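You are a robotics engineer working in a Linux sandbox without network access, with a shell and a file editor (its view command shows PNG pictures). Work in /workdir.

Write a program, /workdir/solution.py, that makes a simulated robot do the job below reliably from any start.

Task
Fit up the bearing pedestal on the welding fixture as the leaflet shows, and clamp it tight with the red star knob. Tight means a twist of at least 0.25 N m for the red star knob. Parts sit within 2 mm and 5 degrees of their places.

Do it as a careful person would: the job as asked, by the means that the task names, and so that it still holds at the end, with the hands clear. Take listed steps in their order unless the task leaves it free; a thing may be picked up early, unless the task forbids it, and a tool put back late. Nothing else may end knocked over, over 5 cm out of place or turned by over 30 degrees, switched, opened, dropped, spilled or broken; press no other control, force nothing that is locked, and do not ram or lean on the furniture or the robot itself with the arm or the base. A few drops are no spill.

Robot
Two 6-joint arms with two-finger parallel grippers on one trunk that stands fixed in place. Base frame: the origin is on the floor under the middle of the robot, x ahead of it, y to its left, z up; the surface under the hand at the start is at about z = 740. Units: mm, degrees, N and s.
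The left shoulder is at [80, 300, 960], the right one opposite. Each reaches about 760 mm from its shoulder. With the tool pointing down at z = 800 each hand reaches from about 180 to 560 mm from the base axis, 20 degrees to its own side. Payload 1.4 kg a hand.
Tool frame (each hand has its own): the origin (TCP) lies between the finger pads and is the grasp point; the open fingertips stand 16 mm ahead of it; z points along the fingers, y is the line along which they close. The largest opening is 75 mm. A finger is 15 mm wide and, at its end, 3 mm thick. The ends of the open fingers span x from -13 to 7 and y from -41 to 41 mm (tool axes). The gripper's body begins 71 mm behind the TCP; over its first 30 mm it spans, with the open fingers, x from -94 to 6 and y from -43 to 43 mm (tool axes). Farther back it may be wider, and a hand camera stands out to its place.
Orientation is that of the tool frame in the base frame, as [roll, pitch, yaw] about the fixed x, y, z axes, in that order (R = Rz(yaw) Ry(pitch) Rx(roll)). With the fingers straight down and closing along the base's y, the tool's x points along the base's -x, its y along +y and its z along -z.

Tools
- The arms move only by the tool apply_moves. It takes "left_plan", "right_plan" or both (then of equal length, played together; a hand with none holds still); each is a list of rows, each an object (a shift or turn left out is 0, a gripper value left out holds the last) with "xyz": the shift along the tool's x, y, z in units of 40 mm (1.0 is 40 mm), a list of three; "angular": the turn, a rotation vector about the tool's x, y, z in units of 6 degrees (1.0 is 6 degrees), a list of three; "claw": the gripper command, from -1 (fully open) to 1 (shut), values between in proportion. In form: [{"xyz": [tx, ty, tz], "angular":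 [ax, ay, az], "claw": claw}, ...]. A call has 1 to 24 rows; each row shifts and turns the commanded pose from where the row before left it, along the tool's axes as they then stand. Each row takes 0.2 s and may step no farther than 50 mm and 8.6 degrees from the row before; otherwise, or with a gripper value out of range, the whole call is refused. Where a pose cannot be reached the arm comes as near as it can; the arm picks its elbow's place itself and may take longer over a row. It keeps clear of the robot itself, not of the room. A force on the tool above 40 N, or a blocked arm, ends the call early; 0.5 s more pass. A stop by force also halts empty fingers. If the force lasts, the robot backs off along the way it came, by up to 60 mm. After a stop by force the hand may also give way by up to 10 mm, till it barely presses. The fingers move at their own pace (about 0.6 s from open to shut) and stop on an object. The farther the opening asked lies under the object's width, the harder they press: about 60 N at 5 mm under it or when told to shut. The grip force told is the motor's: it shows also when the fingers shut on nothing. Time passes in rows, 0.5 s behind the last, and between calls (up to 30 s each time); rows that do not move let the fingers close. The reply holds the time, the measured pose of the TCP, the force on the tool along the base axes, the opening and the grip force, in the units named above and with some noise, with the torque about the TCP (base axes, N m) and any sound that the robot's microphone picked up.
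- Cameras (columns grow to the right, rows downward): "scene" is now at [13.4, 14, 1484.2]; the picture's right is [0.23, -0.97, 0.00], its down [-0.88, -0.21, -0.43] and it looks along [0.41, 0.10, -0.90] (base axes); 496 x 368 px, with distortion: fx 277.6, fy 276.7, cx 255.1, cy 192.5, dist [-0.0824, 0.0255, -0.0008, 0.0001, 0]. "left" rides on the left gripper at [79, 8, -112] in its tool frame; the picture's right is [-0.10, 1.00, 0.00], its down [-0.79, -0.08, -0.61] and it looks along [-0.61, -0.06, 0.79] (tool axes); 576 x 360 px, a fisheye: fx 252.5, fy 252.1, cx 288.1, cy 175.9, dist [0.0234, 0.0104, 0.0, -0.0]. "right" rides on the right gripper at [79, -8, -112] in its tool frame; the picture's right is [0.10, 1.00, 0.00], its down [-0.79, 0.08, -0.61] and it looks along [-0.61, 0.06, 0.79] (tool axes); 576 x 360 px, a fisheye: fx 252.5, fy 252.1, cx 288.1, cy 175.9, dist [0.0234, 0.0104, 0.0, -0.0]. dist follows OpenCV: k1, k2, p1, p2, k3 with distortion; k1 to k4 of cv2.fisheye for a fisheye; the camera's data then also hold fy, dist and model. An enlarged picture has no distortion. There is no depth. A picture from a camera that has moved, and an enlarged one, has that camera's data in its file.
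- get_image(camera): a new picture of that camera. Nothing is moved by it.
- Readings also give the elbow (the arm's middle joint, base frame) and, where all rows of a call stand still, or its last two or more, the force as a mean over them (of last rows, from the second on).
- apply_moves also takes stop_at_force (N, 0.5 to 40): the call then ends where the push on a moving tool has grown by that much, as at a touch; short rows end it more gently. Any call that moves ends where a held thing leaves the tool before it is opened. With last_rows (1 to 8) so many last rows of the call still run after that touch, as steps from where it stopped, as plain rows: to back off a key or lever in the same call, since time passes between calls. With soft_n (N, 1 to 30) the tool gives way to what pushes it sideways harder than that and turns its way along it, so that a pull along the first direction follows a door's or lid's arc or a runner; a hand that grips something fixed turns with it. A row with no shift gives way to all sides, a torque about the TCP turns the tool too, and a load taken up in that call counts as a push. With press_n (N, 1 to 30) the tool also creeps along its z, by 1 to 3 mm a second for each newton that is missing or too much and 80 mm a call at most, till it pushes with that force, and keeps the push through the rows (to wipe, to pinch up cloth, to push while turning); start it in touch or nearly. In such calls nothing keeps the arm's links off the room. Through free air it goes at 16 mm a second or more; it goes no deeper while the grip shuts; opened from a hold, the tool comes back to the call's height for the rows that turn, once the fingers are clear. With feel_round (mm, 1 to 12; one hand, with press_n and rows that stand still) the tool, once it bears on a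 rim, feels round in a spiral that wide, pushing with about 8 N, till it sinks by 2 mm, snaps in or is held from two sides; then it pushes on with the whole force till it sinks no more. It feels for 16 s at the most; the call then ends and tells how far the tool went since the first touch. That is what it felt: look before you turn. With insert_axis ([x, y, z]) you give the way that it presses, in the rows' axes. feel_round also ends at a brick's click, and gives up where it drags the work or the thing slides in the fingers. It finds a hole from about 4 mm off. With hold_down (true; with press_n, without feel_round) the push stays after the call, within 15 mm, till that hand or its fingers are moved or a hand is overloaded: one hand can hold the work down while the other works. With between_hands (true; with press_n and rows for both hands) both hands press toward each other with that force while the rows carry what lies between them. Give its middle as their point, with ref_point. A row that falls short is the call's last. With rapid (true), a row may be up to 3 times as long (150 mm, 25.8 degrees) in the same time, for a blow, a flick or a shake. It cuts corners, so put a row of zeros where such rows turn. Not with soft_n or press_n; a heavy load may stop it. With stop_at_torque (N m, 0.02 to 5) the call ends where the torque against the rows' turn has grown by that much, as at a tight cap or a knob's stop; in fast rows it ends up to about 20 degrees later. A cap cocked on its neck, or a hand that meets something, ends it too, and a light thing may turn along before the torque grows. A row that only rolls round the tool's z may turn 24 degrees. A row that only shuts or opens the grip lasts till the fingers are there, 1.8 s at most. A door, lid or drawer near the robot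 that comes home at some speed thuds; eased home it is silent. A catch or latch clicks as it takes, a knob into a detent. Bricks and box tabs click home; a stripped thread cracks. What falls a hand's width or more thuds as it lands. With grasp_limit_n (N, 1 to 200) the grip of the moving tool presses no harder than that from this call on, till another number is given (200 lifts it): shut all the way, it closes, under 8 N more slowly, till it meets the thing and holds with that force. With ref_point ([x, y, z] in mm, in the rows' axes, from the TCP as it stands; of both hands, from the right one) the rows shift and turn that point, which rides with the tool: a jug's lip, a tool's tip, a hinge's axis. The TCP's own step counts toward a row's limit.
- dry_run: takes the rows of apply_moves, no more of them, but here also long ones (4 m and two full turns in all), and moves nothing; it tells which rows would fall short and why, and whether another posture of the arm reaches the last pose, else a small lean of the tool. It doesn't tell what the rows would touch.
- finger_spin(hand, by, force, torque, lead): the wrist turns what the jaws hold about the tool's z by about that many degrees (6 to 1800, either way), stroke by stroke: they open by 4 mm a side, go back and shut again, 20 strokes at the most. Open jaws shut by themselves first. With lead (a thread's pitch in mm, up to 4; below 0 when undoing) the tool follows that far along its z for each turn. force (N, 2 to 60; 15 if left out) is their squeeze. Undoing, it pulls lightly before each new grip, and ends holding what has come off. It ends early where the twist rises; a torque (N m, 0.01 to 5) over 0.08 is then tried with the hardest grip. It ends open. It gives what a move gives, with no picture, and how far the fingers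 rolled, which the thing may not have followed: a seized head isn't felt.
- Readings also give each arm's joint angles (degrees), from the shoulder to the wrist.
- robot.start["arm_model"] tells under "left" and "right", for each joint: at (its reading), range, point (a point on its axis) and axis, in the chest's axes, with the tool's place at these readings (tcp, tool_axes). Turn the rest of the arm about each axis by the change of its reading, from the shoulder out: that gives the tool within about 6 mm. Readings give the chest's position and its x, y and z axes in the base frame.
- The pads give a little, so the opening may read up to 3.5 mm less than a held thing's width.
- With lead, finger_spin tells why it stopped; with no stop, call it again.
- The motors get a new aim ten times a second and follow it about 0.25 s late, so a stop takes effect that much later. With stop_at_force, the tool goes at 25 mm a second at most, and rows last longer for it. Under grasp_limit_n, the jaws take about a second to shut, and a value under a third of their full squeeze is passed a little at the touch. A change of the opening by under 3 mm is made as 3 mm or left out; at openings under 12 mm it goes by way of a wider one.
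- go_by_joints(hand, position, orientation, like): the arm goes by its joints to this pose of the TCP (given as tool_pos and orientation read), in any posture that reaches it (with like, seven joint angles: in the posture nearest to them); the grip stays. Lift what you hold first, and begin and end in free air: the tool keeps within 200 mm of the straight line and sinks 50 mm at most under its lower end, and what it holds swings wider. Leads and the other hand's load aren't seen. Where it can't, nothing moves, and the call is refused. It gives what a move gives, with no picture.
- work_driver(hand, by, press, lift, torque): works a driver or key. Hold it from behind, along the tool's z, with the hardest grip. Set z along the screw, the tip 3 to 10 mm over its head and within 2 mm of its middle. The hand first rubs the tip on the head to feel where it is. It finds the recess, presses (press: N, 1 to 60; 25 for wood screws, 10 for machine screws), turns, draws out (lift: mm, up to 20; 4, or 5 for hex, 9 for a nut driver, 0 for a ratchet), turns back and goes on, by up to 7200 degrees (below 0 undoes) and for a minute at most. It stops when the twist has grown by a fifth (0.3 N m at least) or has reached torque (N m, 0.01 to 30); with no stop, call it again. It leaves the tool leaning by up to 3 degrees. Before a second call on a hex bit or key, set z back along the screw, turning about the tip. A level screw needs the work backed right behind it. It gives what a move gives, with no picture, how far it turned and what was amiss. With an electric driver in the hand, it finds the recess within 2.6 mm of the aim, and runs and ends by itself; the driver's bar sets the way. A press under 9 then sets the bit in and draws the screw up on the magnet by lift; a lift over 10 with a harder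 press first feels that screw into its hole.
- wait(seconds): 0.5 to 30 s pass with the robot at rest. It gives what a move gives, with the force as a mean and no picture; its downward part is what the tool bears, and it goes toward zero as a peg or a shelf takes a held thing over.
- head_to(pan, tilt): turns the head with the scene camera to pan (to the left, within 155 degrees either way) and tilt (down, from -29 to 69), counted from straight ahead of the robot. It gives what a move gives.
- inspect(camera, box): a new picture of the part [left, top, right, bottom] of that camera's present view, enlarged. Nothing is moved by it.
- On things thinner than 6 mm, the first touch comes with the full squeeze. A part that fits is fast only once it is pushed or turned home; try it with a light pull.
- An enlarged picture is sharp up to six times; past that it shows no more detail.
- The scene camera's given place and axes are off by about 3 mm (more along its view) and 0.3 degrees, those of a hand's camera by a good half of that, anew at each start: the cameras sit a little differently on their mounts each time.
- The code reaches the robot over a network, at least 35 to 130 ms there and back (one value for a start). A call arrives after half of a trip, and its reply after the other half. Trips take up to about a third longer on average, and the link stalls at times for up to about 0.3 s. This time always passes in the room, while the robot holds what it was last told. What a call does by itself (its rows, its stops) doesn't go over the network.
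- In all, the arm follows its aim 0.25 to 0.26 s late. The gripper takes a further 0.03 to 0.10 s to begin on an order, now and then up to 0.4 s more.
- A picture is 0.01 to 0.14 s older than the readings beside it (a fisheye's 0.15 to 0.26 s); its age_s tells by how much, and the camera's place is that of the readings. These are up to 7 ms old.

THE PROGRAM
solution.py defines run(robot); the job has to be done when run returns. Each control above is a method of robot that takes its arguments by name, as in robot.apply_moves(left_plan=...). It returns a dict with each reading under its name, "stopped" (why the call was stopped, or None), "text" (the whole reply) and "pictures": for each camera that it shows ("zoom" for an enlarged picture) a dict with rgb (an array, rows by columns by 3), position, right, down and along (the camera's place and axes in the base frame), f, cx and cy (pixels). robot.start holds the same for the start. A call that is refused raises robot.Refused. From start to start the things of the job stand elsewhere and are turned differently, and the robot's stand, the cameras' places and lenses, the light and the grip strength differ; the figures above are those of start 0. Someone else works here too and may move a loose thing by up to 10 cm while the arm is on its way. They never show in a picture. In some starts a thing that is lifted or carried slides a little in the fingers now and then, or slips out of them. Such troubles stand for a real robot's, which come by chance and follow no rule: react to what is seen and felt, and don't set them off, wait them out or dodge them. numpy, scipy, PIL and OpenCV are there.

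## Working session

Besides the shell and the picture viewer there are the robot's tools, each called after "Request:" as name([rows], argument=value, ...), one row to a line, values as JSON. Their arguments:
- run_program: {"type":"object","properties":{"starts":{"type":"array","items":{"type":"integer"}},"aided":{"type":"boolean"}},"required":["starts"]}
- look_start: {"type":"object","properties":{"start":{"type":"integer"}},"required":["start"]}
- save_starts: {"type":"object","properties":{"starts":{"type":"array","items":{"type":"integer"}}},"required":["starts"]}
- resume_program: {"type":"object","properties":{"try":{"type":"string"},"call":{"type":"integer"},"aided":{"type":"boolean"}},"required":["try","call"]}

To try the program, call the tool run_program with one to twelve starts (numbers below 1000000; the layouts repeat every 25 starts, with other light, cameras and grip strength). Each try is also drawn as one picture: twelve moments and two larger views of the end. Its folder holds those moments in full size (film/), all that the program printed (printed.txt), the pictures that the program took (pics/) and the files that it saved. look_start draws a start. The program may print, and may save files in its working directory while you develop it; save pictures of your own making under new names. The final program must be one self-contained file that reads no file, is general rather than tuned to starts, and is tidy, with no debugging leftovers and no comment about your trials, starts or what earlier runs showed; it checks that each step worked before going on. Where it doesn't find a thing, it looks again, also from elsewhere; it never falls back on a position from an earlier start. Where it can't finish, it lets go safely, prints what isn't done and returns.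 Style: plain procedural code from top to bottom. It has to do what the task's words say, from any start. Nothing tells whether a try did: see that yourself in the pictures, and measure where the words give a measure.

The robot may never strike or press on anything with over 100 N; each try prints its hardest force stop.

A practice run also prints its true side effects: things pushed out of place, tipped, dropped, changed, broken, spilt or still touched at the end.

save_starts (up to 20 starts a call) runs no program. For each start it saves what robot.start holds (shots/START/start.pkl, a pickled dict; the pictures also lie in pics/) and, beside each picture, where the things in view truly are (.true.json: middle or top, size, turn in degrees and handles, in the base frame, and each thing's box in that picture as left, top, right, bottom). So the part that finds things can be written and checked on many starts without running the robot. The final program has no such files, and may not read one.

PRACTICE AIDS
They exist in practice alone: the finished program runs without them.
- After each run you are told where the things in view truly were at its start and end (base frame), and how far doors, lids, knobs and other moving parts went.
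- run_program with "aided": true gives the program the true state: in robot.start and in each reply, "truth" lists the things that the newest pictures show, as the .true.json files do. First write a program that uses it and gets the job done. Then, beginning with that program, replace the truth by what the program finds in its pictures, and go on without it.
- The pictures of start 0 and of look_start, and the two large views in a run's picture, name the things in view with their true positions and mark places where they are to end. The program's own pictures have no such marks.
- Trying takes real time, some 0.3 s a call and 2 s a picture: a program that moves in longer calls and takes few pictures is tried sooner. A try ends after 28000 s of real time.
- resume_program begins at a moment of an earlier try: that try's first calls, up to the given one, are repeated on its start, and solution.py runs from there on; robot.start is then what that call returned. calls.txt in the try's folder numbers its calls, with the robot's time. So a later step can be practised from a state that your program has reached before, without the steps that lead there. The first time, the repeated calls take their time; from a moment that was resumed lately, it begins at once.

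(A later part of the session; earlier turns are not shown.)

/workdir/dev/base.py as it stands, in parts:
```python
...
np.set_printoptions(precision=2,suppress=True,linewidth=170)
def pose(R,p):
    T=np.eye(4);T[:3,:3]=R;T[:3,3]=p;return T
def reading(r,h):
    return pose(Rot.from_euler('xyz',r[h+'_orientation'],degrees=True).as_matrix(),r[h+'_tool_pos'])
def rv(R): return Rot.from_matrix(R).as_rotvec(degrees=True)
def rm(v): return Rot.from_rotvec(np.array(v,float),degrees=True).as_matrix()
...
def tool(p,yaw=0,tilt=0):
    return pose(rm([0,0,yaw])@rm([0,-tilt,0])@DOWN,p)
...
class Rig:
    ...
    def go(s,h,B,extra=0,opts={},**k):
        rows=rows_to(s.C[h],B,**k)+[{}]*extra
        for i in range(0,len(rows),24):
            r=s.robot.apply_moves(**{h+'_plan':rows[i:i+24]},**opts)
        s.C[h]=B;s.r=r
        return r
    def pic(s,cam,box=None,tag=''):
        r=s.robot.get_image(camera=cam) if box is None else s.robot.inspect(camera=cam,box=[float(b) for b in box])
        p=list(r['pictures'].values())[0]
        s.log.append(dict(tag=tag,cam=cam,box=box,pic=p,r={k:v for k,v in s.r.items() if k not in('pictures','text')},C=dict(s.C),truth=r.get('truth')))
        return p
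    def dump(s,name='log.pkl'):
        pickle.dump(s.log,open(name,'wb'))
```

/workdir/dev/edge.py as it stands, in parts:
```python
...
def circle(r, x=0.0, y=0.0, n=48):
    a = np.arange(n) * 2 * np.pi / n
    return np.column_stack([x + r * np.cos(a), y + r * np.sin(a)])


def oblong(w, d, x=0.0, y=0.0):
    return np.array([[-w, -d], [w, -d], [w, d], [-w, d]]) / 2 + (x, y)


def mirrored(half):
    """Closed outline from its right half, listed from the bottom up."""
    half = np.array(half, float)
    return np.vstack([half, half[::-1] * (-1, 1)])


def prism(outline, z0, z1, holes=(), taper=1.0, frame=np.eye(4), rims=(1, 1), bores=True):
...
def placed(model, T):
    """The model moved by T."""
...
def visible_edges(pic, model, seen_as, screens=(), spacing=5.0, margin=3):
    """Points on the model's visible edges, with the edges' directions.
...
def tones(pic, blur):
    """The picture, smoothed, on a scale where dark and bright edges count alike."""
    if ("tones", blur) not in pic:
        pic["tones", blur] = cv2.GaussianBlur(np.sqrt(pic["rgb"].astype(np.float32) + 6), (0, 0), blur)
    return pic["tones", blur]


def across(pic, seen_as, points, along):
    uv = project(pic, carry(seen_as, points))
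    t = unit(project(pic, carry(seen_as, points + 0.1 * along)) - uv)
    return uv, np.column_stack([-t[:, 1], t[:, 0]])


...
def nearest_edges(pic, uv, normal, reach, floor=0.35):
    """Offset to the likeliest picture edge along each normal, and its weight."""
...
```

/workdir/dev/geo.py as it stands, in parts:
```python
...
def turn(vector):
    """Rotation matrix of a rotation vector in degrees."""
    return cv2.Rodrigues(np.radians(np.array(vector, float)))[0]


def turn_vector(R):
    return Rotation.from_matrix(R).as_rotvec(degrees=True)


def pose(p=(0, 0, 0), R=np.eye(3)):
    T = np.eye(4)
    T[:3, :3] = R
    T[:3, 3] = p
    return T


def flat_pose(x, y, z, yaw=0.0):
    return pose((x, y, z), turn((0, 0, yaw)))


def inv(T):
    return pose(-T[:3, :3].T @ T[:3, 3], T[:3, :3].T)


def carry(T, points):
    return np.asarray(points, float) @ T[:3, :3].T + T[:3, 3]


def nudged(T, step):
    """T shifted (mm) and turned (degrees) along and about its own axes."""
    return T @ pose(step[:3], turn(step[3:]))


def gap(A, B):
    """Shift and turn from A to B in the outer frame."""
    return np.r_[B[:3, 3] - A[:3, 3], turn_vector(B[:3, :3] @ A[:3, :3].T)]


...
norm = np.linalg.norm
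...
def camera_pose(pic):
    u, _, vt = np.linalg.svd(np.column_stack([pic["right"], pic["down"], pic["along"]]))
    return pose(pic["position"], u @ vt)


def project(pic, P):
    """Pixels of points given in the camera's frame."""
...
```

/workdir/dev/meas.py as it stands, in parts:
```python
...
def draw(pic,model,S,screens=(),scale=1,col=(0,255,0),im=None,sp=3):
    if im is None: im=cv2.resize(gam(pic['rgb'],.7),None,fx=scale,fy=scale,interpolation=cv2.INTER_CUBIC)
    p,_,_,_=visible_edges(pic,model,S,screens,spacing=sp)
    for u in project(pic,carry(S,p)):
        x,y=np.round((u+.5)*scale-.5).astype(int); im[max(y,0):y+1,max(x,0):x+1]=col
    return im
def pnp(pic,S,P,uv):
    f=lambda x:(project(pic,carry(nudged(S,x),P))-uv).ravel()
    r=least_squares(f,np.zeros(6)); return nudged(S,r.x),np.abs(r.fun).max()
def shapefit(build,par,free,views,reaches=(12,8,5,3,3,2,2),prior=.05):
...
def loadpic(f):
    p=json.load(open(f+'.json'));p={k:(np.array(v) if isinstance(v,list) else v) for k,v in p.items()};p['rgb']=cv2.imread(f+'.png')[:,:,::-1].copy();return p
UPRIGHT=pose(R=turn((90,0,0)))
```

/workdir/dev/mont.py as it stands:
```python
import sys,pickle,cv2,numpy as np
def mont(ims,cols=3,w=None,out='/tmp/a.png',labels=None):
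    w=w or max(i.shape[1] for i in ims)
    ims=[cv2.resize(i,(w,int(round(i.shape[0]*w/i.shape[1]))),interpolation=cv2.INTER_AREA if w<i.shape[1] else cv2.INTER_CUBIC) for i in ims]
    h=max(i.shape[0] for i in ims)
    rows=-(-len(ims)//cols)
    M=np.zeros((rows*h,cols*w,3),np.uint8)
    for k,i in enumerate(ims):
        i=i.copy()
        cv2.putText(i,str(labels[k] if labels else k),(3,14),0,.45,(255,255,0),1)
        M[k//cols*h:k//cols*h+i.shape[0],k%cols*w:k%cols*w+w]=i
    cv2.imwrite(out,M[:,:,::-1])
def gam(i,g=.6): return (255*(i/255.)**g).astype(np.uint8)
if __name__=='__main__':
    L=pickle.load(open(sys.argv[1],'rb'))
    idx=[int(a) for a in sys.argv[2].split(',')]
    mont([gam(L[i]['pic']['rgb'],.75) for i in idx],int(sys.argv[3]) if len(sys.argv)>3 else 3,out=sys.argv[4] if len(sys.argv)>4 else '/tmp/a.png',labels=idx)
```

View /tmp/a.png

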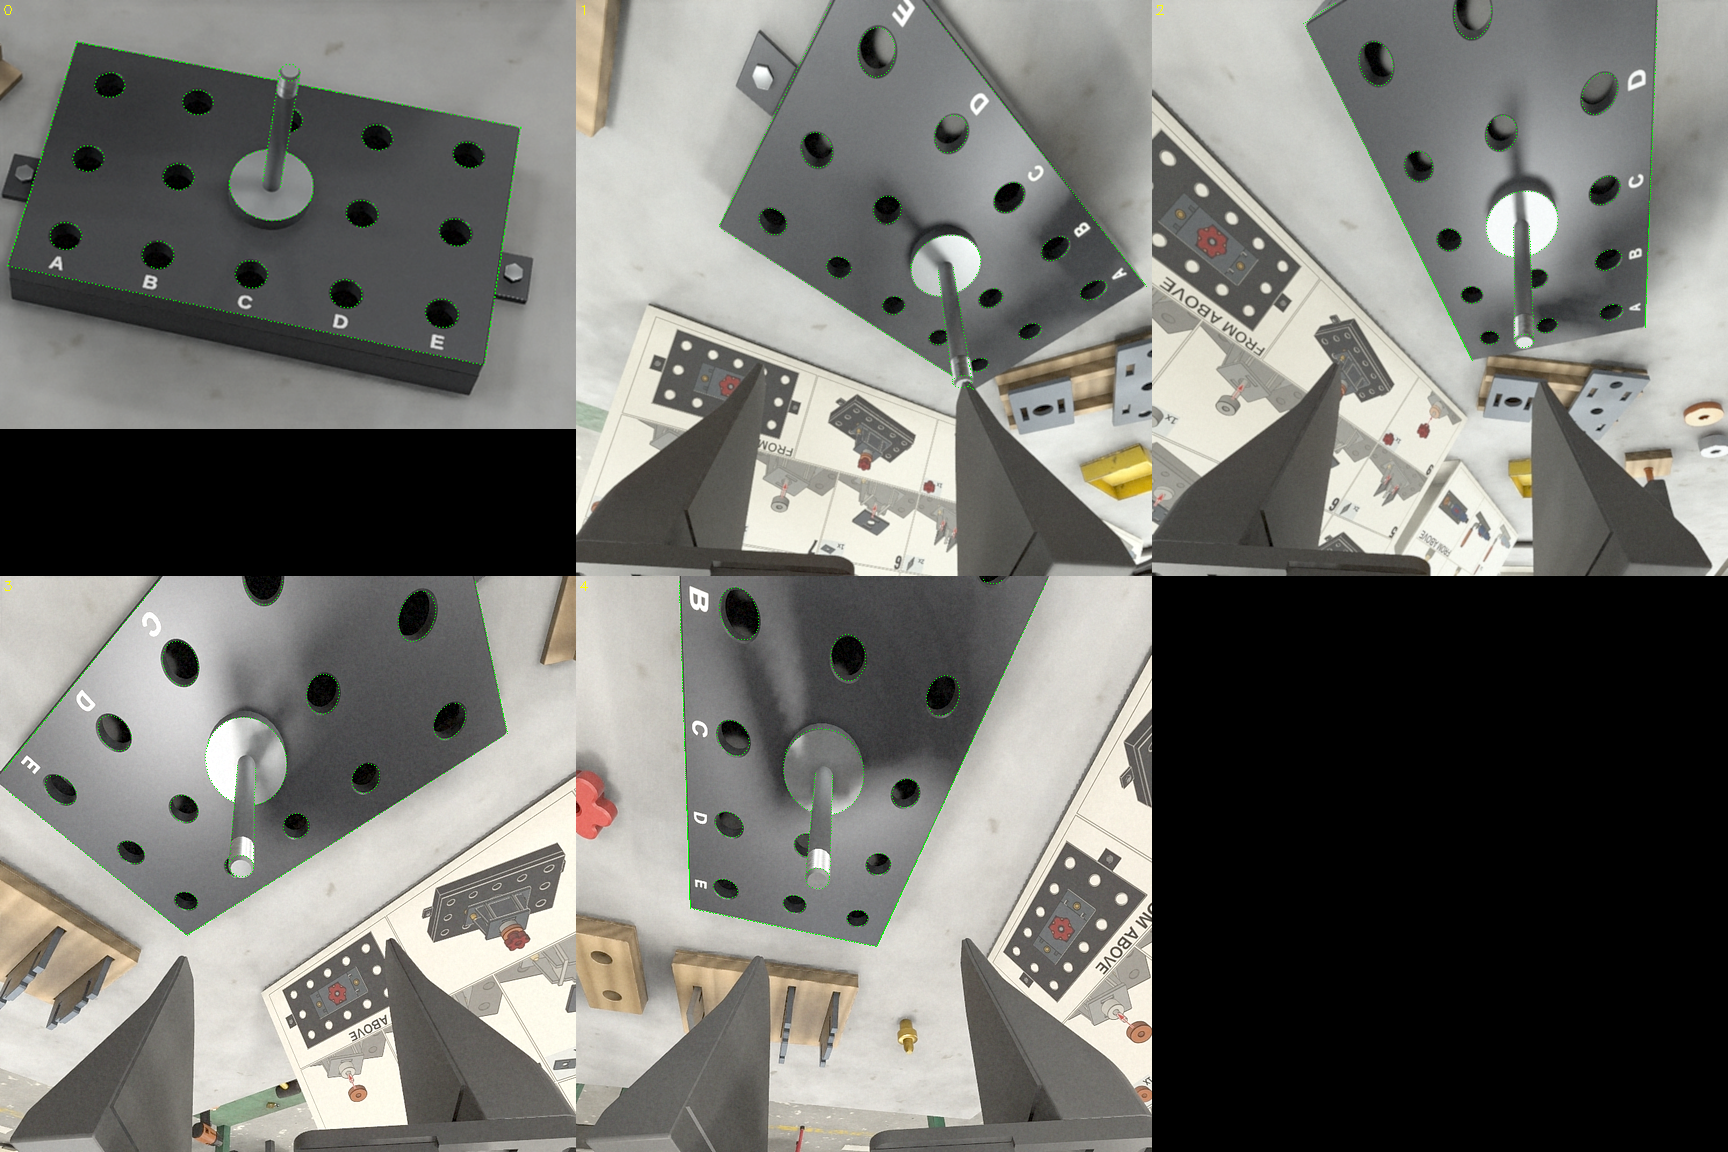

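```bash
cd /workdir; cat > /tmp/t.py <<'EOF'
exec(open('/workdir/dev/meas.py').read())
L=pickle.load(open('/workdir/runs/005_start0/log.pkl','rb'))
def side(p): return [prism(mirrored([(48,5),(p['tw'],p['sh']),(p['sx']+p['sw']/2,p['sh']),(p['sx']+p['sw']/2,p['sb']),(p['sx']-p['sw']/2,p['sb']),(p['sx']-p['sw']/2,p['sh']),(p['tab'],p['sh']),(p['tab'],59)]),-3,3,frame=UPRIGHT)]
def web(p): return [prism(mirrored([(p['wx']-p['ww']/2,0),(p['wx']-p['ww']/2,p['wb']),(p['wx']+p['ww']/2,p['wb']),(p['wx']+p['ww']/2,0),(29,0),(p['wt'],48)])[::1],-3,3,frame=UPRIGHT)]
def web(p): return [prism(mirrored([(p['wx']-p['ww']/2,0),(p['wx']-p['ww']/2,p['wb']),(p['wx']+p['ww']/2,p['wb']),(p['wx']+p['ww']/2,0),(29,0),(p['wt'],48)]),-3,3,frame=UPRIGHT)]
def rack(p):
    m=[prism(oblong(120,180),0,p['rh'],[oblong(p['g1'],7.5,0,y) for y in (23,69)]+[oblong(p['g2'],7.5,0,y) for y in (-23,-69)],bores=False)]
    for k,(y,f) in enumerate(((23,side),(69,side),(-23,web),(-69,web))): m+=placed(f(p),flat_pose(p['dx%d'%k],y+p['dy%d'%k],5+p['dz%d'%(k//2)]))
    return m
par=dict(tw=38,sh=53,sx=26,sw=7,sb=29,tab=13,wx=18,ww=7,wb=24,wt=29,rh=19,g1=98,g2=60,dz0=0,dz1=0,**{a+str(k):0 for a in('dx','dy') for k in range(4)})
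W=flat_pose(466,-225,740,-86)
p=L[1]['pic']
S,e=pnp(p,inv(camera_pose(p))@W,np.array([[29,-26,53],[-29,-26,53],[60,90,19],[-60,90,19],[13,26,64],[-13,26,64.]]),np.array([[748-576,195],[979-576,236],[671-576,419],[959-576,456],[796-576,398],[879-576,409.]]))
print(e,gap(camera_pose(p),W@inv(S)))
V=[[L[i]['pic'],inv(camera_pose(L[i]['pic']))@camera_pose(p)@S] for i in(1,2)]
p=L[4]['pic']
S,e=pnp(p,inv(camera_pose(p))@W,np.array([[29,-26,53],[-29,-26,53],[29,-66,53],[-29,-66,53],[13,26,64],[-13,26,64.]]),np.array([[716-576,799-576],[955-576,835-576],[704-576,643-576],[1024-576,700-576],[774-576,953-576],[853-576,962-576.]]))
print(e);V+=[[L[i]['pic'],inv(camera_pose(L[i]['pic']))@camera_pose(p)@S] for i in(4,5)]
for n in('013','014'):
    p=loadpic('/workdir/runs/003_start0/pics/%s_zoom'%n);V.append([p,inv(camera_pose(p))@flat_pose(465,-225,741,-86)])
par=shapefit(rack,par,list(par),V,reaches=(20,14,8,5,3,2),prior=.5)
mont([draw(p,rack(par),s) for p,s in V],3)
EOF
time python3 /tmp/t.py
```

```text
2.424848413508869 [-8.77 -9.76 -0.91  1.26 -3.18  4.16]
3.7161044981764917
{'tw': 40.06, 'sh': 53.48, 'sx': 27.1, 'sw': 7.11, 'sb': 29.27, 'tab': 12.9, 'wx': 18.03, 'ww': 6.85, 'wb': 24.82, 'wt': 28.98, 'rh': 18.68, 'g1': 98.78, 'g2': 61.22, 'dz0': -0.28, 'dz1': -0.2, 'dx0': 0.24, 'dx1': 0.16, 'dx2': 0.23, 'dx3': 0.36, 'dy0': 0.77, 'dy1': 0.64, 'dy2': 0.19, 'dy3': -0.08} med 0.22110313436459555
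real	0m6.860s
user	0m13.153s
sys	0m0.136s
```

View /tmp/a.png

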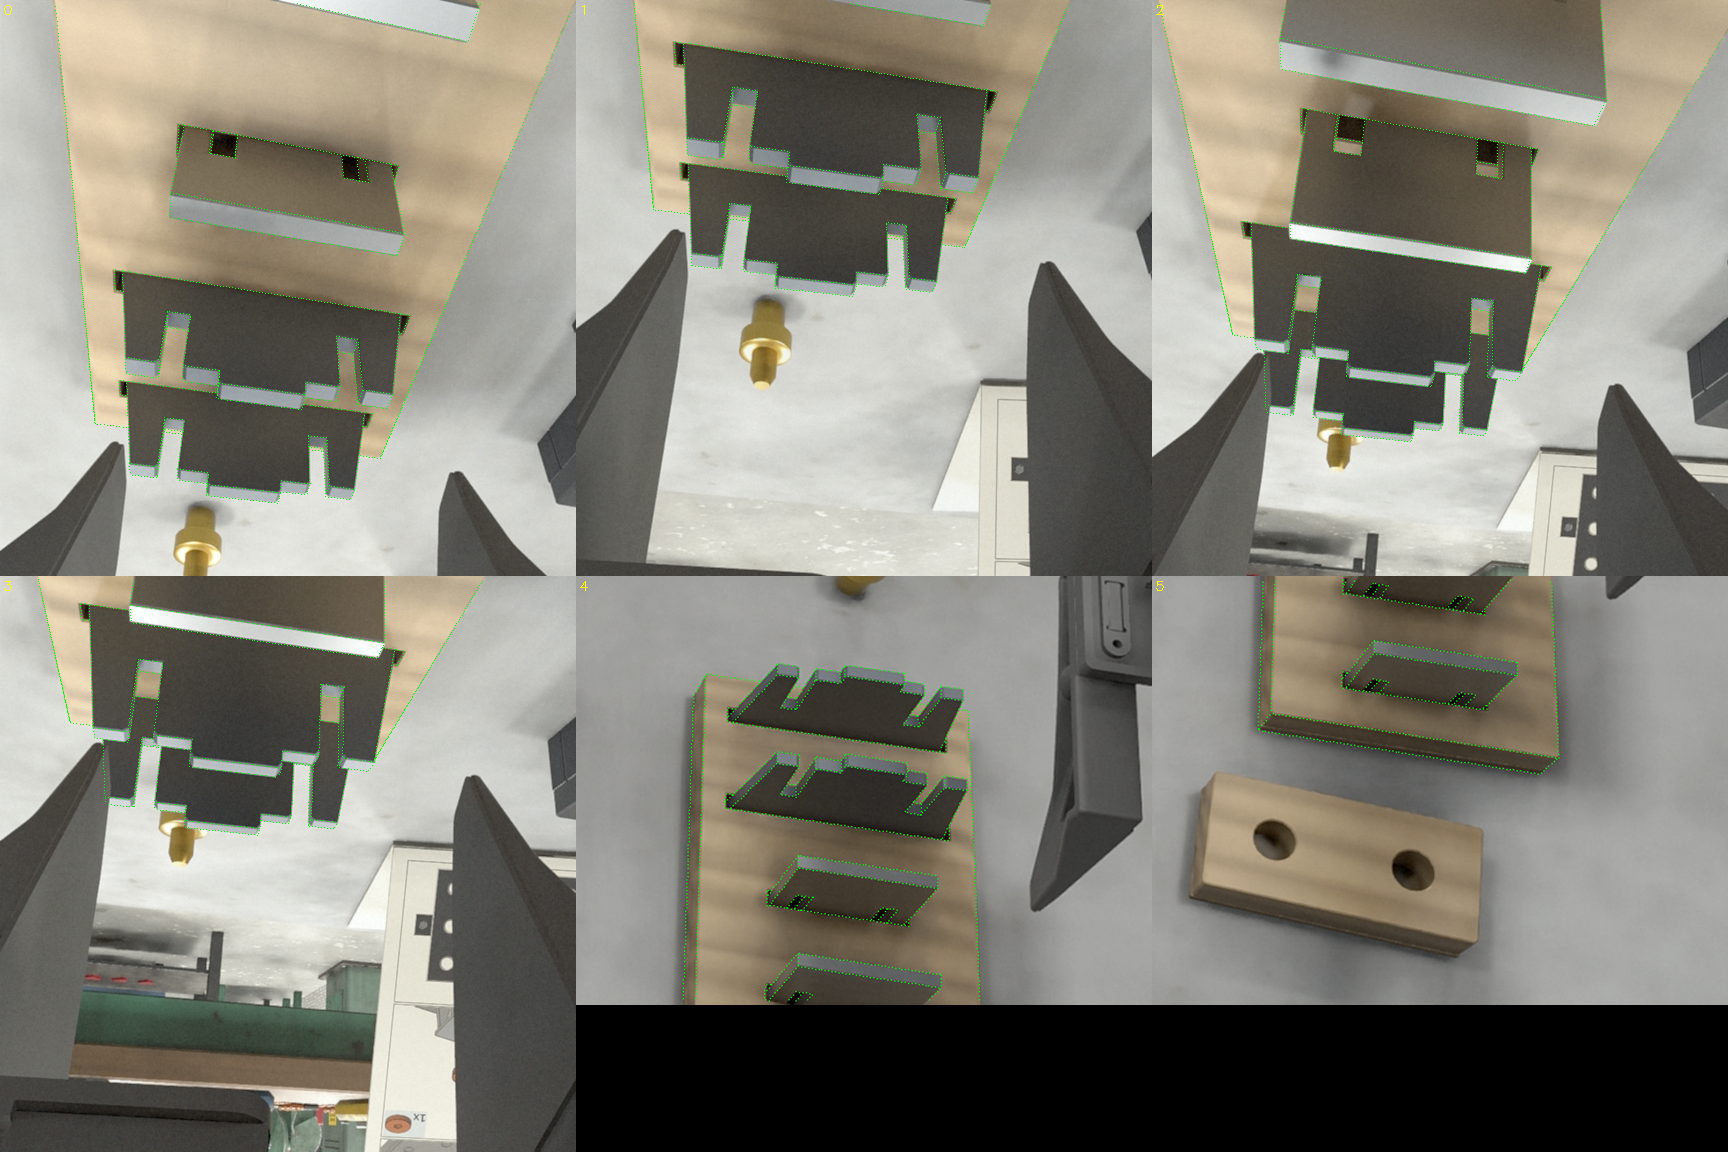

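```bash
cd /workdir
cat > dev/kin.py <<'EOF'
# ---------------------------------------------------------------- the arms

SIDE = {"left": 1.0, "right": -1.0}
UPPER_ARM, FOREARM, ELBOW_BEND, WRIST_LINK = 264.0, 252.2, 13.74, 74.0
WRIST_TO_TCP = np.array([44.0, 0.0, 166.7])
JOINT_LOW = np.array([-148.0, -88.0, 2.0, -88.0, 2.0, -118.0])
JOINT_HIGH = np.array([173.0, 118.0, 175.0, 88.0, 178.0, 118.0])
DOWN = np.diag([-1.0, 1.0, -1.0])


def tool_pose(p, yaw=0.0, tilt=0.0):
    """Fingers down and closing level, swung by tilt towards the heading yaw."""
    return pose(p, turn((0, 0, yaw)) @ turn((0, -tilt, 0)) @ DOWN)


def joints_for(hand, T):
    """Joint angles for tool poses (..., 4, 4), and how many degrees they keep from their limits."""
    R, side = T[..., :3, :3], SIDE[hand]
    wrist = T[..., :3, 3] - R @ WRIST_TO_TCP - (60.0, 300.0 * side, 960.0)
    swing = np.arctan2(wrist[..., 1], wrist[..., 0])
    out = np.stack([np.cos(swing), np.sin(swing), 0 * swing], -1)
    left = np.stack([-np.sin(swing), np.cos(swing), 0 * swing], -1)
    z = R[..., 2]
    pitch = np.pi - np.arctan2((z * out).sum(-1), -z[..., 2])
    lean = np.arcsin(np.clip((z * left).sum(-1), -1, 1))
    roll = np.arctan2(-(R[..., 0] * left).sum(-1), (R[..., 1] * left).sum(-1))
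    r = np.hypot(wrist[..., 0], wrist[..., 1]) - 20.0 - WRIST_LINK * np.sin(pitch)
    h = wrist[..., 2] - WRIST_LINK * np.cos(pitch)
    c = (r * r + h * h - UPPER_ARM**2 - FOREARM**2) / (2 * UPPER_ARM * FOREARM)
    bend = np.arccos(np.clip(c, -1, 1))
    shoulder = np.arctan2(r, h) - np.arctan2(FOREARM * np.sin(bend), UPPER_ARM + FOREARM * np.cos(bend))
    q = np.degrees(np.stack([-side * swing, shoulder, bend, pitch - shoulder - bend, side * lean, side * roll], -1))
    q += (0, 0, ELBOW_BEND, -ELBOW_BEND, 90, 0)
    room = np.minimum(q - JOINT_LOW, JOINT_HIGH - q).min(-1)
    return q, np.minimum(room, np.where(c < 1, np.degrees(bend) - 15, -15 - 200 * (c - 1)))


def arm_frames(hand, q):
    """The tool's pose at these joint angles, and a point and the axis of each joint."""
    side = SIDE[hand]
    links = [((60, 300 * side, 960), (0, 0, -side), q[0]), ((20, 0, 0), (0, 1, 0), q[1]),
             ((0, 0, UPPER_ARM), (0, 1, 0), q[2] - ELBOW_BEND), ((0, 0, FOREARM), (0, 1, 0), q[3] + ELBOW_BEND),
             ((0, 0, WRIST_LINK), (-side, 0, 0), q[4] - 90), ((0, 0, 0), (0, 0, -side), q[5])]
    T, points, axes = np.eye(4), [], []
    for shift, axis, angle in links:
        T = T @ pose(shift, turn(np.multiply(axis, angle)))
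        points.append(T[:3, 3])
        axes.append(T[:3, :3] @ axis)
    return T @ pose(WRIST_TO_TCP), np.array(points), np.array(axes)
EOF
cat > /tmp/t.py <<'EOF'
exec(open('/workdir/dev/meas.py').read());exec(open('/workdir/dev/kin.py').read())
L=pickle.load(open('/workdir/runs/005_start0/log.pkl','rb'))
for i in (0,3,7,9,11,12,16,19,21):
    l=L[i];h=l['cam'];T=reading(l['r'],h);q=np.delete(l['r'][h+'_joint angles'],2)
    qq,room=joints_for(h,T)
    print(h,q,qq-q,round(room),gap(T,arm_frames(h,q)[0]),gap(T,arm_frames(h,qq)[0]).round(3).max())
EOF
python3 /tmp/t.py
```

```text
right [10.7 31.9 90.4 43.2 91.3  6.3] [ 0.02 -0.03 -0.1   0.17 -0.07  0.01] 45 [ 0.2  -0.34 -0.59 -0.06 -0.06 -0.02] -0.0
right [ 12.8  17.8 120.3  13.1  93.7   7.3] [-0.03 -0.09 -0.01  0.11  0.   -0.06] 55 [ 0.16  0.3  -0.44  0.03 -0.01 -0.02] 0.0
right [33.5 50.  43.5 71.  91.2  3.8] [-0.   -0.03 -0.07  0.05  0.05 -0.04] 15 [-0.14  0.12 -0.57  0.02  0.07 -0.03] 0.0
right [ 34.3  63.4  17.4  84.3  84.1 -24.5] [-0.01 -0.16  0.07 -0.04 -0.02  0.01] -11 [-0.06 -0.04 -1.05 -0.09  0.09  0.02] 0.0
right [  3.9   2.8 113.7  63.3  89.6  22.8] [-0.03 -0.03 -0.13  0.11  0.07 -0.03] 25 [-0.25  0.34 -0.64  0.07  0.05  0.  ] -0.0
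left [  4.7  46.7  65.9  66.9  90.2 -20.7] [-0.01 -0.05  0.03  0.01  0.03 -0.01] 21 [ 0.07 -0.22 -0.28 -0.03  0.02 -0.  ] -0.0
left [ 16.1  11.7 136.   23.4  92.2  15.3] [ 0.02 -0.08 -0.04  0.09  0.06  0.02] 39 [-0.13 -0.05 -0.44 -0.05  0.04 -0.02] 0.0
left [31.2 56.1 32.1 76.5 90.8  1.7] [-0.05  0.09 -0.42  0.24 -0.04 -0.01] 3 [-0.35 -0.2  -1.06  0.07  0.06 -0.03] 0.0
left [ 32.2  64.1  16.4  86.3  81.6 -34.2] [ 0.02  0.29 -0.78  0.45  0.04 -0.01] -13 [ 0.12 -0.03 -0.8  -0.02  0.06  0.02] -0.0
```

```bash
cd /workdir; cat > /tmp/exp.py <<'EOF'
def run(robot):
    g=Rig(robot); rng=np.random.default_rng(1)
    truth={t['name']:t for t in robot.start['truth']}
    t0=time.time()
    robot.head_to(pan=0,tilt=58)
    g.pic('scene',tag='scene')
    def ok(h,A,B):
        w=rv(A[:3,:3].T@B[:3,:3])
        return min(joints_for(h,pose(A[:3,3]+(B[:3,3]-A[:3,3])*s,A[:3,:3]@rm(w*s)))[1] for s in np.linspace(0,1,12))>3
    for h in('right','left'):
        sd=SIDE[h]
        g.go(h,tool([400,300*sd,930],0,10))
        M=inv(reading(robot.start,h))@camera_pose(robot.start['pictures'][h])
        n=0
        while n<30:
            if n<20: tgt=np.array([470,40,772.]);tag='fix'
            else:
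                tag='plate holder' if h=='right' else 'plate rest';tgt=np.array(truth[tag]['centre'])
            T=tool(np.r_[tgt[:2]+rng.uniform(-130,110,2),rng.uniform(915,960) if n<20 else rng.uniform(850,930)],rng.uniform(-110,110),rng.uniform(-10,45))
            if n==20 and T[2,3]<915: continue
            u=project(robot.start['pictures'][h],carry(inv(T@M),tgt))
            if not(200<u[0]<376 and 30<u[1]<150) or not ok(h,g.C[h],T) or (T@M)[2,3]<930: continue
            g.go(h,T,extra=2);g.pic(h,[120,0,456,200],tag=tag);n+=1
        g.go(h,tool([300,300*sd,960],0,10))
        print(time.time()-t0)
    for c in(-1,-.5,0,.5,1):
        g.r=robot.apply_moves(left_plan=[{'claw':c}]*5,right_plan=[{'claw':c}]*5)
        print(c,g.r['left_opening'],g.r['right_opening'])
        for h in('right','left'): g.pic(h,[150,120,426,300],tag='fingers')
    g.dump()
EOF
(cat dev/base.py | sed 's/^def pose(R,p):/def pose0(R,p):/; s/return pose(/return pose0(/'; cat dev/geo.py dev/kin.py /tmp/exp.py) > solution.py
sed 's/^def pose(R,p):/def pose0(R,p):/; s/return pose(/return pose0(/' dev/base.py > /tmp/b.py; cp /tmp/b.py dev/base.py
```

```text
(no output)
```

Request:
run_program(starts=[0,25,50], aided=true)

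```text
start 0: the program ran to its end; ended at 205 s after 143 calls; force stops 0; side effects: none; picture: runs/006_start0/film.png
truly, at the start (base frame, mm): locating pin middle [285.0, 225.0, 762.0], turned -144.0 degrees; locating pin middle [634.0, -228.0, 762.0], turned 142.0 degrees; foot plate middle [440.0, 299.0, 763.0], turned -116.0 degrees; top plate middle [526.0, 257.0, 763.0], turned -116.0 degrees; side plate middle [489.0, -224.0, 774.0], turned -86.0 degrees; cross web middle [397.0, -230.0, 769.0], turned -86.0 degrees; side plate middle [535.0, -221.0, 774.0], turned -86.0 degrees; cross web middle [443.0, -227.0, 769.0], turned -86.0 degrees; turned boss middle [304.0, 439.0, 751.0], turned -27.0 degrees; copper clamp pad middle [323.0, 367.0, 745.0], turned 9.0 degrees; red star knob middle [323.0, -31.0, 753.0], turned -131.0 degrees; plate rest middle [483.0, 278.0, 750.0], turned -116.0 degrees; plate holder middle [466.0, -225.0, 749.0], turned -86.0 degrees; pin holder middle [315.0, -205.0, 751.0], turned -90.0 degrees; new tip middle [380.0, 490.0, 767.0], turned -90.0 degrees; tip holder middle [380.0, 490.0, 747.0], turned -90.0 degrees
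truly, at the end (base frame, mm): locating pin middle [285.0, 225.0, 762.0], turned -144.0 degrees; locating pin middle [634.0, -228.0, 762.0], turned 142.0 degrees; foot plate middle [440.0, 299.0, 763.0], turned -116.0 degrees; top plate middle [526.0, 257.0, 763.0], turned -116.0 degrees; side plate middle [489.0, -224.0, 774.0], turned -86.0 degrees; cross web middle [397.0, -230.0, 769.0], turned -86.0 degrees; side plate middle [535.0, -221.0, 774.0], turned -86.0 degrees; cross web middle [443.0, -227.0, 769.0], turned -86.0 degrees; turned boss middle [304.0, 439.0, 751.0], turned -27.0 degrees; copper clamp pad middle [323.0, 367.0, 745.0], turned 9.0 degrees; red star knob middle [323.0, -31.0, 753.0], turned -131.0 degrees; pin holder middle [315.0, -205.0, 751.0], turned -90.0 degrees; plate holder middle [466.0, -225.0, 749.0], turned -86.0 degrees; plate rest middle [483.0, 278.0, 750.0], turned -116.0 degrees; new tip middle [380.0, 490.0, 767.0], turned -90.0 degrees; tip holder middle [380.0, 490.0, 747.0], turned -90.0 degrees
65.28928184509277
135.2919476032257
-1 74.9 74.9
-0.5 55.9 55.9
0 38.0 38.0
0.5 19.0 19.0
1 0.0 0.0

start 25: the program ran to its end; ended at 210 s after 144 calls; force stops 0; side effects: none; picture: runs/006_start25/film.png
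truly, at the start (base frame, mm): locating pin middle [285.0, 225.0, 762.0], turned -144.0 degrees; locating pin middle [634.0, -228.0, 762.0], turned 142.0 degrees; foot plate middle [440.0, 299.0, 763.0], turned -116.0 degrees; top plate middle [526.0, 257.0, 763.0], turned -116.0 degrees; side plate middle [489.0, -224.0, 774.0], turned -86.0 degrees; cross web middle [397.0, -230.0, 769.0], turned -86.0 degrees; side plate middle [535.0, -221.0, 774.0], turned -86.0 degrees; cross web middle [443.0, -227.0, 769.0], turned -86.0 degrees; turned boss middle [304.0, 439.0, 751.0], turned -27.0 degrees; copper clamp pad middle [323.0, 367.0, 745.0], turned 9.0 degrees; red star knob middle [323.0, -31.0, 753.0], turned -131.0 degrees; plate rest middle [483.0, 278.0, 750.0], turned -116.0 degrees; plate holder middle [466.0, -225.0, 749.0], turned -86.0 degrees; pin holder middle [315.0, -205.0, 751.0], turned -90.0 degrees; new tip middle [380.0, 490.0, 767.0], turned -90.0 degrees; tip holder middle [380.0, 490.0, 747.0], turned -90.0 degrees
truly, at the end (base frame, mm): locating pin middle [285.0, 225.0, 762.0], turned -144.0 degrees; locating pin middle [634.0, -228.0, 762.0], turned 142.0 degrees; foot plate middle [440.0, 299.0, 763.0], turned -116.0 degrees; top plate middle [526.0, 257.0, 763.0], turned -116.0 degrees; side plate middle [489.0, -224.0, 774.0], turned -86.0 degrees; cross web middle [397.0, -230.0, 769.0], turned -86.0 degrees; side plate middle [535.0, -221.0, 774.0], turned -86.0 degrees; cross web middle [443.0, -227.0, 769.0], turned -86.0 degrees; turned boss middle [304.0, 439.0, 751.0], turned -27.0 degrees; copper clamp pad middle [323.0, 367.0, 745.0], turned 9.0 degrees; red star knob middle [323.0, -31.0, 753.0], turned -131.0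 degrees; pin holder middle [315.0, -205.0, 751.0], turned -90.0 degrees; plate holder middle [466.0, -225.0, 749.0], turned -86.0 degrees; new tip middle [380.0, 490.0, 767.0], turned -90.0 degrees; plate rest middle [483.0, 278.0, 750.0], turned -116.0 degrees; tip holder middle [380.0, 490.0, 747.0], turned -90.0 degrees
66.07915711402893
137.73719573020935
-1 74.9 74.9
-0.5 56.2 56.2
0 37.8 37.8
0.5 19.1 19.1
1 0.0 0.0

start 50: the program ran to its end; ended at 216 s after 144 calls; force stops 0; side effects: none; picture: runs/006_start50/film.png
truly, at the start (base frame, mm): locating pin middle [285.0, 225.0, 762.0], turned -144.0 degrees; locating pin middle [634.0, -228.0, 762.0], turned 142.0 degrees; foot plate middle [440.0, 299.0, 763.0], turned -116.0 degrees; top plate middle [526.0, 257.0, 763.0], turned -116.0 degrees; side plate middle [489.0, -224.0, 774.0], turned -86.0 degrees; cross web middle [397.0, -230.0, 769.0], turned -86.0 degrees; side plate middle [535.0, -221.0, 774.0], turned -86.0 degrees; cross web middle [443.0, -227.0, 769.0], turned -86.0 degrees; turned boss middle [304.0, 439.0, 751.0], turned -27.0 degrees; copper clamp pad middle [323.0, 367.0, 745.0], turned 9.0 degrees; red star knob middle [323.0, -31.0, 753.0], turned -131.0 degrees; plate rest middle [483.0, 278.0, 750.0], turned -116.0 degrees; plate holder middle [466.0, -225.0, 749.0], turned -86.0 degrees; pin holder middle [315.0, -205.0, 751.0], turned -90.0 degrees; new tip middle [380.0, 490.0, 767.0], turned -90.0 degrees; tip holder middle [380.0, 490.0, 747.0], turned -90.0 degrees
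truly, at the end (base frame, mm): locating pin middle [285.0, 225.0, 762.0], turned -144.0 degrees; locating pin middle [634.0, -228.0, 762.0], turned 142.0 degrees; foot plate middle [440.0, 299.0, 763.0], turned -116.0 degrees; top plate middle [526.0, 257.0, 763.0], turned -116.0 degrees; side plate middle [489.0, -224.0, 774.0], turned -86.0 degrees; cross web middle [397.0, -230.0, 769.0], turned -86.0 degrees; side plate middle [535.0, -221.0, 774.0], turned -86.0 degrees; cross web middle [443.0, -227.0, 769.0], turned -86.0 degrees; turned boss middle [304.0, 439.0, 751.0], turned -27.0 degrees; copper clamp pad middle [323.0, 367.0, 745.0], turned 9.0 degrees; red star knob middle [323.0, -31.0, 753.0], turned -131.0 degrees; pin holder middle [315.0, -205.0, 751.0], turned -90.0 degrees; plate rest middle [483.0, 278.0, 750.0], turned -116.0 degrees; plate holder middle [466.0, -225.0, 749.0], turned -86.0 degrees; new tip middle [380.0, 490.0, 767.0], turned -90.0 degrees; tip holder middle [380.0, 490.0, 747.0], turned -90.0 degrees
68.06757164001465
145.15169978141785
-1 75.0 75.0
-0.5 56.0 56.0
0 38.1 38.1
0.5 19.0 19.0
1 0.0 0.0
```

```bash
cd /workdir; cat >> dev/edge.py <<'EOF'


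def edge_maps(pic, slack):
    """For eight directions: how surely an edge of that direction lies within slack pixels."""
    if "sharp maps" not in pic:
        t = tones(pic, 1.0)
        gx, gy = cv2.Sobel(t, -1, 1, 0) / 4, cv2.Sobel(t, -1, 0, 1) / 4
        xx, xy, yy = (gx * gx).sum(2), (gx * gy).sum(2), (gy * gy).sum(2)
        pic["sharp maps"] = []
        for a in np.arange(8) * np.pi / 8:
            c, s = float(np.cos(a)), float(np.sin(a))
            power = np.maximum(c * c * xx + 2 * c * s * xy + s * s * yy, 0)
            m = np.maximum(np.sqrt(power) - 2 * np.sqrt(np.maximum(xx + yy - power, 0)) - 0.25, 0)
            pic["sharp maps"].append(m / (m + 0.5))
    if ("maps", slack) not in pic:
        disc = cv2.getStructuringElement(cv2.MORPH_ELLIPSE, (2 * slack - 1, 2 * slack - 1))
        wide = [cv2.GaussianBlur(cv2.dilate(m, disc), (0, 0), 0.5 * slack + 0.3) for m in pic["sharp maps"]]
        pic["maps", slack] = np.array([m - 0.6 * cv2.blur(m, (8 * slack + 15, 8 * slack + 15)) for m in wide])
    return pic["maps", slack]


def search(pic, model, guess, spread, screens=(), keep=3):
    """The poses near guess that best lay the model's edges on the picture's.

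    spread is the guess's covariance along and about the model's axes."""
    points, along, _, _ = visible_edges(pic, model, guess, screens)
    if len(points) < 12:
        return [guess]
    points, along = points[::len(points) // 200 + 1], along[::len(points) // 200 + 1]
    uv, normal = across(pic, guess, points, along)
    root = np.linalg.cholesky(spread + 1e-8 * np.eye(6))
    wander = max(norm(project(pic, carry(nudged(guess, r), points)) - uv, axis=1).mean() for r in root.T)
    if wander < 1.5:
        return [guess]
    h, w = pic["rgb"].shape[:2]
    rng = np.random.default_rng(0)
    z = rng.normal(size=(int(np.clip(200 * wander, 600, 4000)), 6)) * 1.3
    z[0] = 0
    for slack in [s for s in (10, 6, 3) if s < wander * 0.7] + [2, 1]:
        x = z @ root.T
        R = guess[:3, :3] @ Rotation.from_rotvec(x[:, 3:], degrees=True).as_matrix()
        P = points @ R.transpose(0, 2, 1) + carry(guess, x[:, :3])[:, None]
        at = project(pic, P)
        t = project(pic, P + 0.1 * along @ R.transpose(0, 2, 1)) - at
        way = np.round(np.arctan2(t[..., 0], -t[..., 1]) * 8 / np.pi).astype(int) % 8
        u, v = np.round(at).astype(int).transpose(2, 0, 1)
        seen = (u >= 0) & (u < w) & (v >= 0) & (v < h)
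        score = (edge_maps(pic, slack)[way, v.clip(0, h - 1), u.clip(0, w - 1)] * seen).mean(1)
        order = np.argsort(0.003 * (z * z).sum(1) - score)
        best = []
        while len(order) and len(best) < 12:
            best.append(order[0])
            order = order[norm(at[order, ::10] - at[order[0], ::10], axis=2).mean(1) > 1.5 * slack]
        found = [nudged(guess, x[k]) for k in best[:keep]]
        sizes = rng.choice([0.3, 0.6, 1.2], size=(len(best), 120, 1)) * min(slack / wander, 0.6)
        sizes[:, 0] = 0
        z = (z[best][:, None] + sizes * rng.normal(size=(len(best), 120, 6))).reshape(-1, 6)
    return found


def step_between(A, B):
    """The step that nudges A into B."""
    D = inv(A) @ B
    return np.r_[D[:3, 3], turn_vector(D[:3, :3])]


def refine(pics, model, start, guess, spread, screens=(), reaches=(6, 4, 3, 2, 2)):
    """Fits the model to pictures taken from one place.

    Returns its pose, the information that the edges gave on it, and the share of its edges found."""
    S, prior = start, np.linalg.inv(spread + 1e-8 * np.eye(6))
    info, share = np.zeros((6, 6)), 0.0
    for n, reach in enumerate(reaches):
        if n % 2 == 0:
            samples = [visible_edges(pic, model, S, screens, 4.0)[:2] for pic in pics]
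        rows, misses, weights = [], [], []
        for pic, (points, along) in zip(pics, samples):
            if len(points):
                uv, normal = across(pic, S, points, along)
                offset, weight = nearest_edges(pic, uv, normal, reach)
                moved = [project(pic, carry(nudged(S, d), points)) - uv for d in 0.01 * np.eye(6)]
                rows.append(np.column_stack([(m * normal).sum(1) * 100 for m in moved]))
                misses.append(offset)
                weights.append(weight)
        if sum(map(len, misses)) < 12:
            return S, np.zeros((6, 6)), 0.0
        J, miss, weight = np.vstack(rows), np.concatenate(misses), np.concatenate(weights)
        pull, x = step_between(S, guess), np.zeros(6)
        for _ in range(6):
            w = weight / (1 + ((miss - J @ x) / (0.3 * reach)) ** 2) * min(1.0, 12 / np.sqrt(len(miss))) * 0.5
            info = (J.T * w) @ J
            x = np.linalg.solve(info + prior, (J.T * w) @ miss + prior @ pull)
        S = nudged(S, x)
        share = np.mean((weight > 0) & (np.abs(miss - J @ x) < 1.2))
    return S, info, share


def locate(pics, model, guess, spread, screens=()):
    """Searches the first picture for the model and refines the best finds on all."""
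    fits = [refine(pics, model, S, guess, spread, screens) for S in search(pics[0], model, guess, spread, screens)]
    prior = np.linalg.inv(spread + 1e-8 * np.eye(6))
    return max(fits, key=lambda f: f[2] - 0.004 * step_between(guess, f[0]) @ prior @ step_between(guess, f[0]))


def adjoint(T):
    """Turns a step in the frame T into the same step in the outer frame."""
    R, (x, y, z) = T[:3, :3], T[:3, 3]
    lever = np.radians([[0, -z, y], [z, 0, -x], [-y, x, 0]])
    return np.block([[R, lever @ R], [np.zeros((3, 3)), R]])


def spread_of(shift, angle, about=np.eye(4)):
    """Covariance of a pose that may be off by these shifts and angles in the frame about."""
    A = adjoint(about) * np.r_[np.broadcast_to(shift, 3), np.broadcast_to(angle, 3)]
    return A @ A.T
EOF
cat > dev/models.py <<'EOF'
# ---------------------------------------------------------------- the things
# Each has its origin in the middle of its underside, x along its length and z up.

UPRIGHT = pose(R=turn((90, 0, 0)))
GRID = [circle(8.3, x, y) for x in (-100, -50, 0, 50, 100) for y in (-50, 0, 50) if x or y]
STUD_TOP = 106.8
FIXTURE = [prism(oblong(250, 149.6), -32, 0, GRID, bores=False, rims=(0, 1)),
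           prism(circle(22.1), 0, 10), prism(circle(4.85, n=36), 10, STUD_TOP, rims=(0, 1))]
FOOT = [prism(oblong(128, 58), 0, 6, [circle(7.2), circle(6.5, 50), circle(6.5, -50)]
              + [oblong(17.2, 7.2, x, y) for x in (-33, 33) for y in (-18, 18)])]
TOP = [prism(oblong(80, 58), 0, 6, [circle(10.3), oblong(27.1, 7, 0, 18), oblong(27.1, 7, 0, -18)])]
SIDE_PLATE = [prism(mirrored([(25, 5.5), (25, 0), (41, 0), (41, 5.5), (48, 5.5), (40, 53.5), (30.55, 53.5),
                              (30.55, 29.3), (23.45, 29.3), (23.45, 53.5), (13, 53.5), (13, 59)]),
                    -3, 3, frame=UPRIGHT)]
WEB = [prism(mirrored([(14.5, 0), (14.5, 24.7), (21.5, 24.7), (21.5, 0), (29, 0), (29, 48)]), -3, 3, frame=UPRIGHT)]
RACK = [prism(oblong(120, 180), 0, 18.8, [oblong(98.8, 7.5, 0, 23), oblong(98.8, 7.5, 0, 69),
                                          oblong(61, 7.5, 0, -23), oblong(61, 7.5, 0, -69)], bores=False, rims=(0, 1))]
EOF
cat > /tmp/t.py <<'EOF'
exec(open('/workdir/dev/meas.py').read());exec(open('/workdir/dev/kin.py').read());exec(open('/workdir/dev/models.py').read())
import time
FR=RACK+sum([placed(m,flat_pose(0,y,5)) for m,y in((SIDE_PLATE,23),(SIDE_PLATE,69),(WEB,-23),(WEB,-69))],[])
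RE=placed(FOOT,flat_pose(0,-48,0))+placed(TOP,flat_pose(0,48,0))
TH={'fix':(FIXTURE,flat_pose(470,40,772,-90)),'plate holder':(FR,flat_pose(466,-225,740,-86)),'plate rest':(RE,flat_pose(483,278,760,-116))}
out={}
for st in(0,25,50):
    L=pickle.load(open(f'/workdir/runs/006_start{st}/log.pkl','rb'));ims=[];res=[];t0=time.time()
    for l in L:
        if l['tag'] not in TH: continue
        m,W=TH[l['tag']];p=l['pic'];C=camera_pose(p);S0=inv(C)@W
        T=reading(l['r'],l['cam'])
        S,info,sh=locate([p],m,S0,spread_of(4,2.8,inv(W)@T))
        res.append(dict(h=l['cam'],tag=l['tag'],S=S,info=info,share=sh,C=C,T=T,q=np.delete(l['r'][l['cam']+'_joint angles'],2)))
        if sh<.5: ims.append(draw(p,m,S))
        l['pic']=None
    print(st,time.time()-t0,np.array([r['share'] for r in res]))
    out[st]=res
    if ims: mont(ims[:12],4,w=400,out=f'/tmp/a{st}.png')
pickle.dump(out,open('/tmp/cal.pkl','wb'))
EOF
OMP_NUM_THREADS=1 python3 /tmp/t.py
```

```text
0 12.045991897583008 [0.92 0.91 0.89 0.96 0.93 0.94 0.94 0.94 0.9  0.92 0.94 0.86 0.84 0.93 0.95 0.95 0.89 0.87 0.97 0.9  0.91 0.87 0.85 0.86 0.87 0.87 0.88 0.87 0.88 0.87 0.92 0.93 0.96
 0.96 0.95 0.97 0.89 0.96 0.95 0.96 0.96 0.95 0.9  0.95 0.91 0.93 0.96 0.94 0.95 0.92 0.91 0.83 0.89 0.87 0.97 0.93 0.91 0.91 0.88 0.92]
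25 12.217175245285034 [0.92 0.94 0.93 0.97 0.94 0.96 0.88 0.94 0.94 0.91 0.93 0.94 0.86 0.86 0.94 0.95 0.96 0.89 0.89 0.97 0.93 0.89 0.9  0.85 0.83 0.87 0.87 0.87 0.92 0.87 0.89 0.94 0.91
 0.89 0.96 0.95 0.94 0.96 0.9  0.93 0.94 0.92 0.95 0.95 0.89 0.92 0.88 0.92 0.95 0.92 0.9  0.84 0.89 0.85 0.95 0.92 0.9  0.88 0.87 0.92]
50 11.675720930099487 [0.9  0.88 0.87 0.9  0.89 0.85 0.85 0.89 0.89 0.87 0.83 0.91 0.81 0.79 0.84 0.86 0.88 0.86 0.85 0.88 0.9  0.82 0.9  0.79 0.8  0.81 0.83 0.82 0.9  0.85 0.9  0.95 0.92
 0.91 0.96 0.95 0.94 0.96 0.93 0.96 0.94 0.95 0.95 0.95 0.86 0.93 0.89 0.95 0.95 0.89 0.91 0.85 0.89 0.86 0.96 0.93 0.89 0.88 0.87 0.92]
```

```bash
cd /workdir; cat > /tmp/t2.py <<'EOF'
exec(open('/workdir/dev/meas.py').read());exec(open('/workdir/dev/kin.py').read())
out=pickle.load(open('/tmp/cal.pkl','rb'))
import matplotlib; matplotlib.use('Agg'); import matplotlib.pyplot as plt
W={'fix':flat_pose(470,40,772,-90),'plate holder':flat_pose(466,-225,740,-86),'plate rest':flat_pose(483,278,760,-116)}
fig,ax=plt.subplots(4,6,figsize=(17,10))
for st,res in out.items():
  for hi,h in enumerate(('right','left')):
    R=[r for r in res if r['h']==h]
    E=[];Q=[];G=[]
    for r in R:
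        Ct=W[r['tag']]@inv(r['S']);Tt=Ct@inv(r['C'])@r['T']
        E.append(step_between(r['T'],Tt));Q.append(r['q']);G.append(gap(r['T'],Tt))
    E=np.array(E);G=np.array(G);Q=np.array(Q)
    print(st,h,'tool',E.mean(0),E.std(0),'\n      base',G.mean(0),G.std(0))
    for j in range(6):
        ax[hi*2,j].plot(Q[:,5],E[:,j],'.');ax[hi*2+1,j].plot(Q[:,5],G[:,j],'.')
plt.tight_layout();plt.savefig('/tmp/a.png',dpi=80)
EOF
python3 /tmp/t2.py
```

```text
Traceback (most recent call last):
  File "/tmp/t2.py", line 3, in <module>
    import matplotlib; matplotlib.use('Agg'); import matplotlib.pyplot as plt
    ^^^^^^^^^^^^^^^^^
ModuleNotFoundError: No module named 'matplotlib'
```

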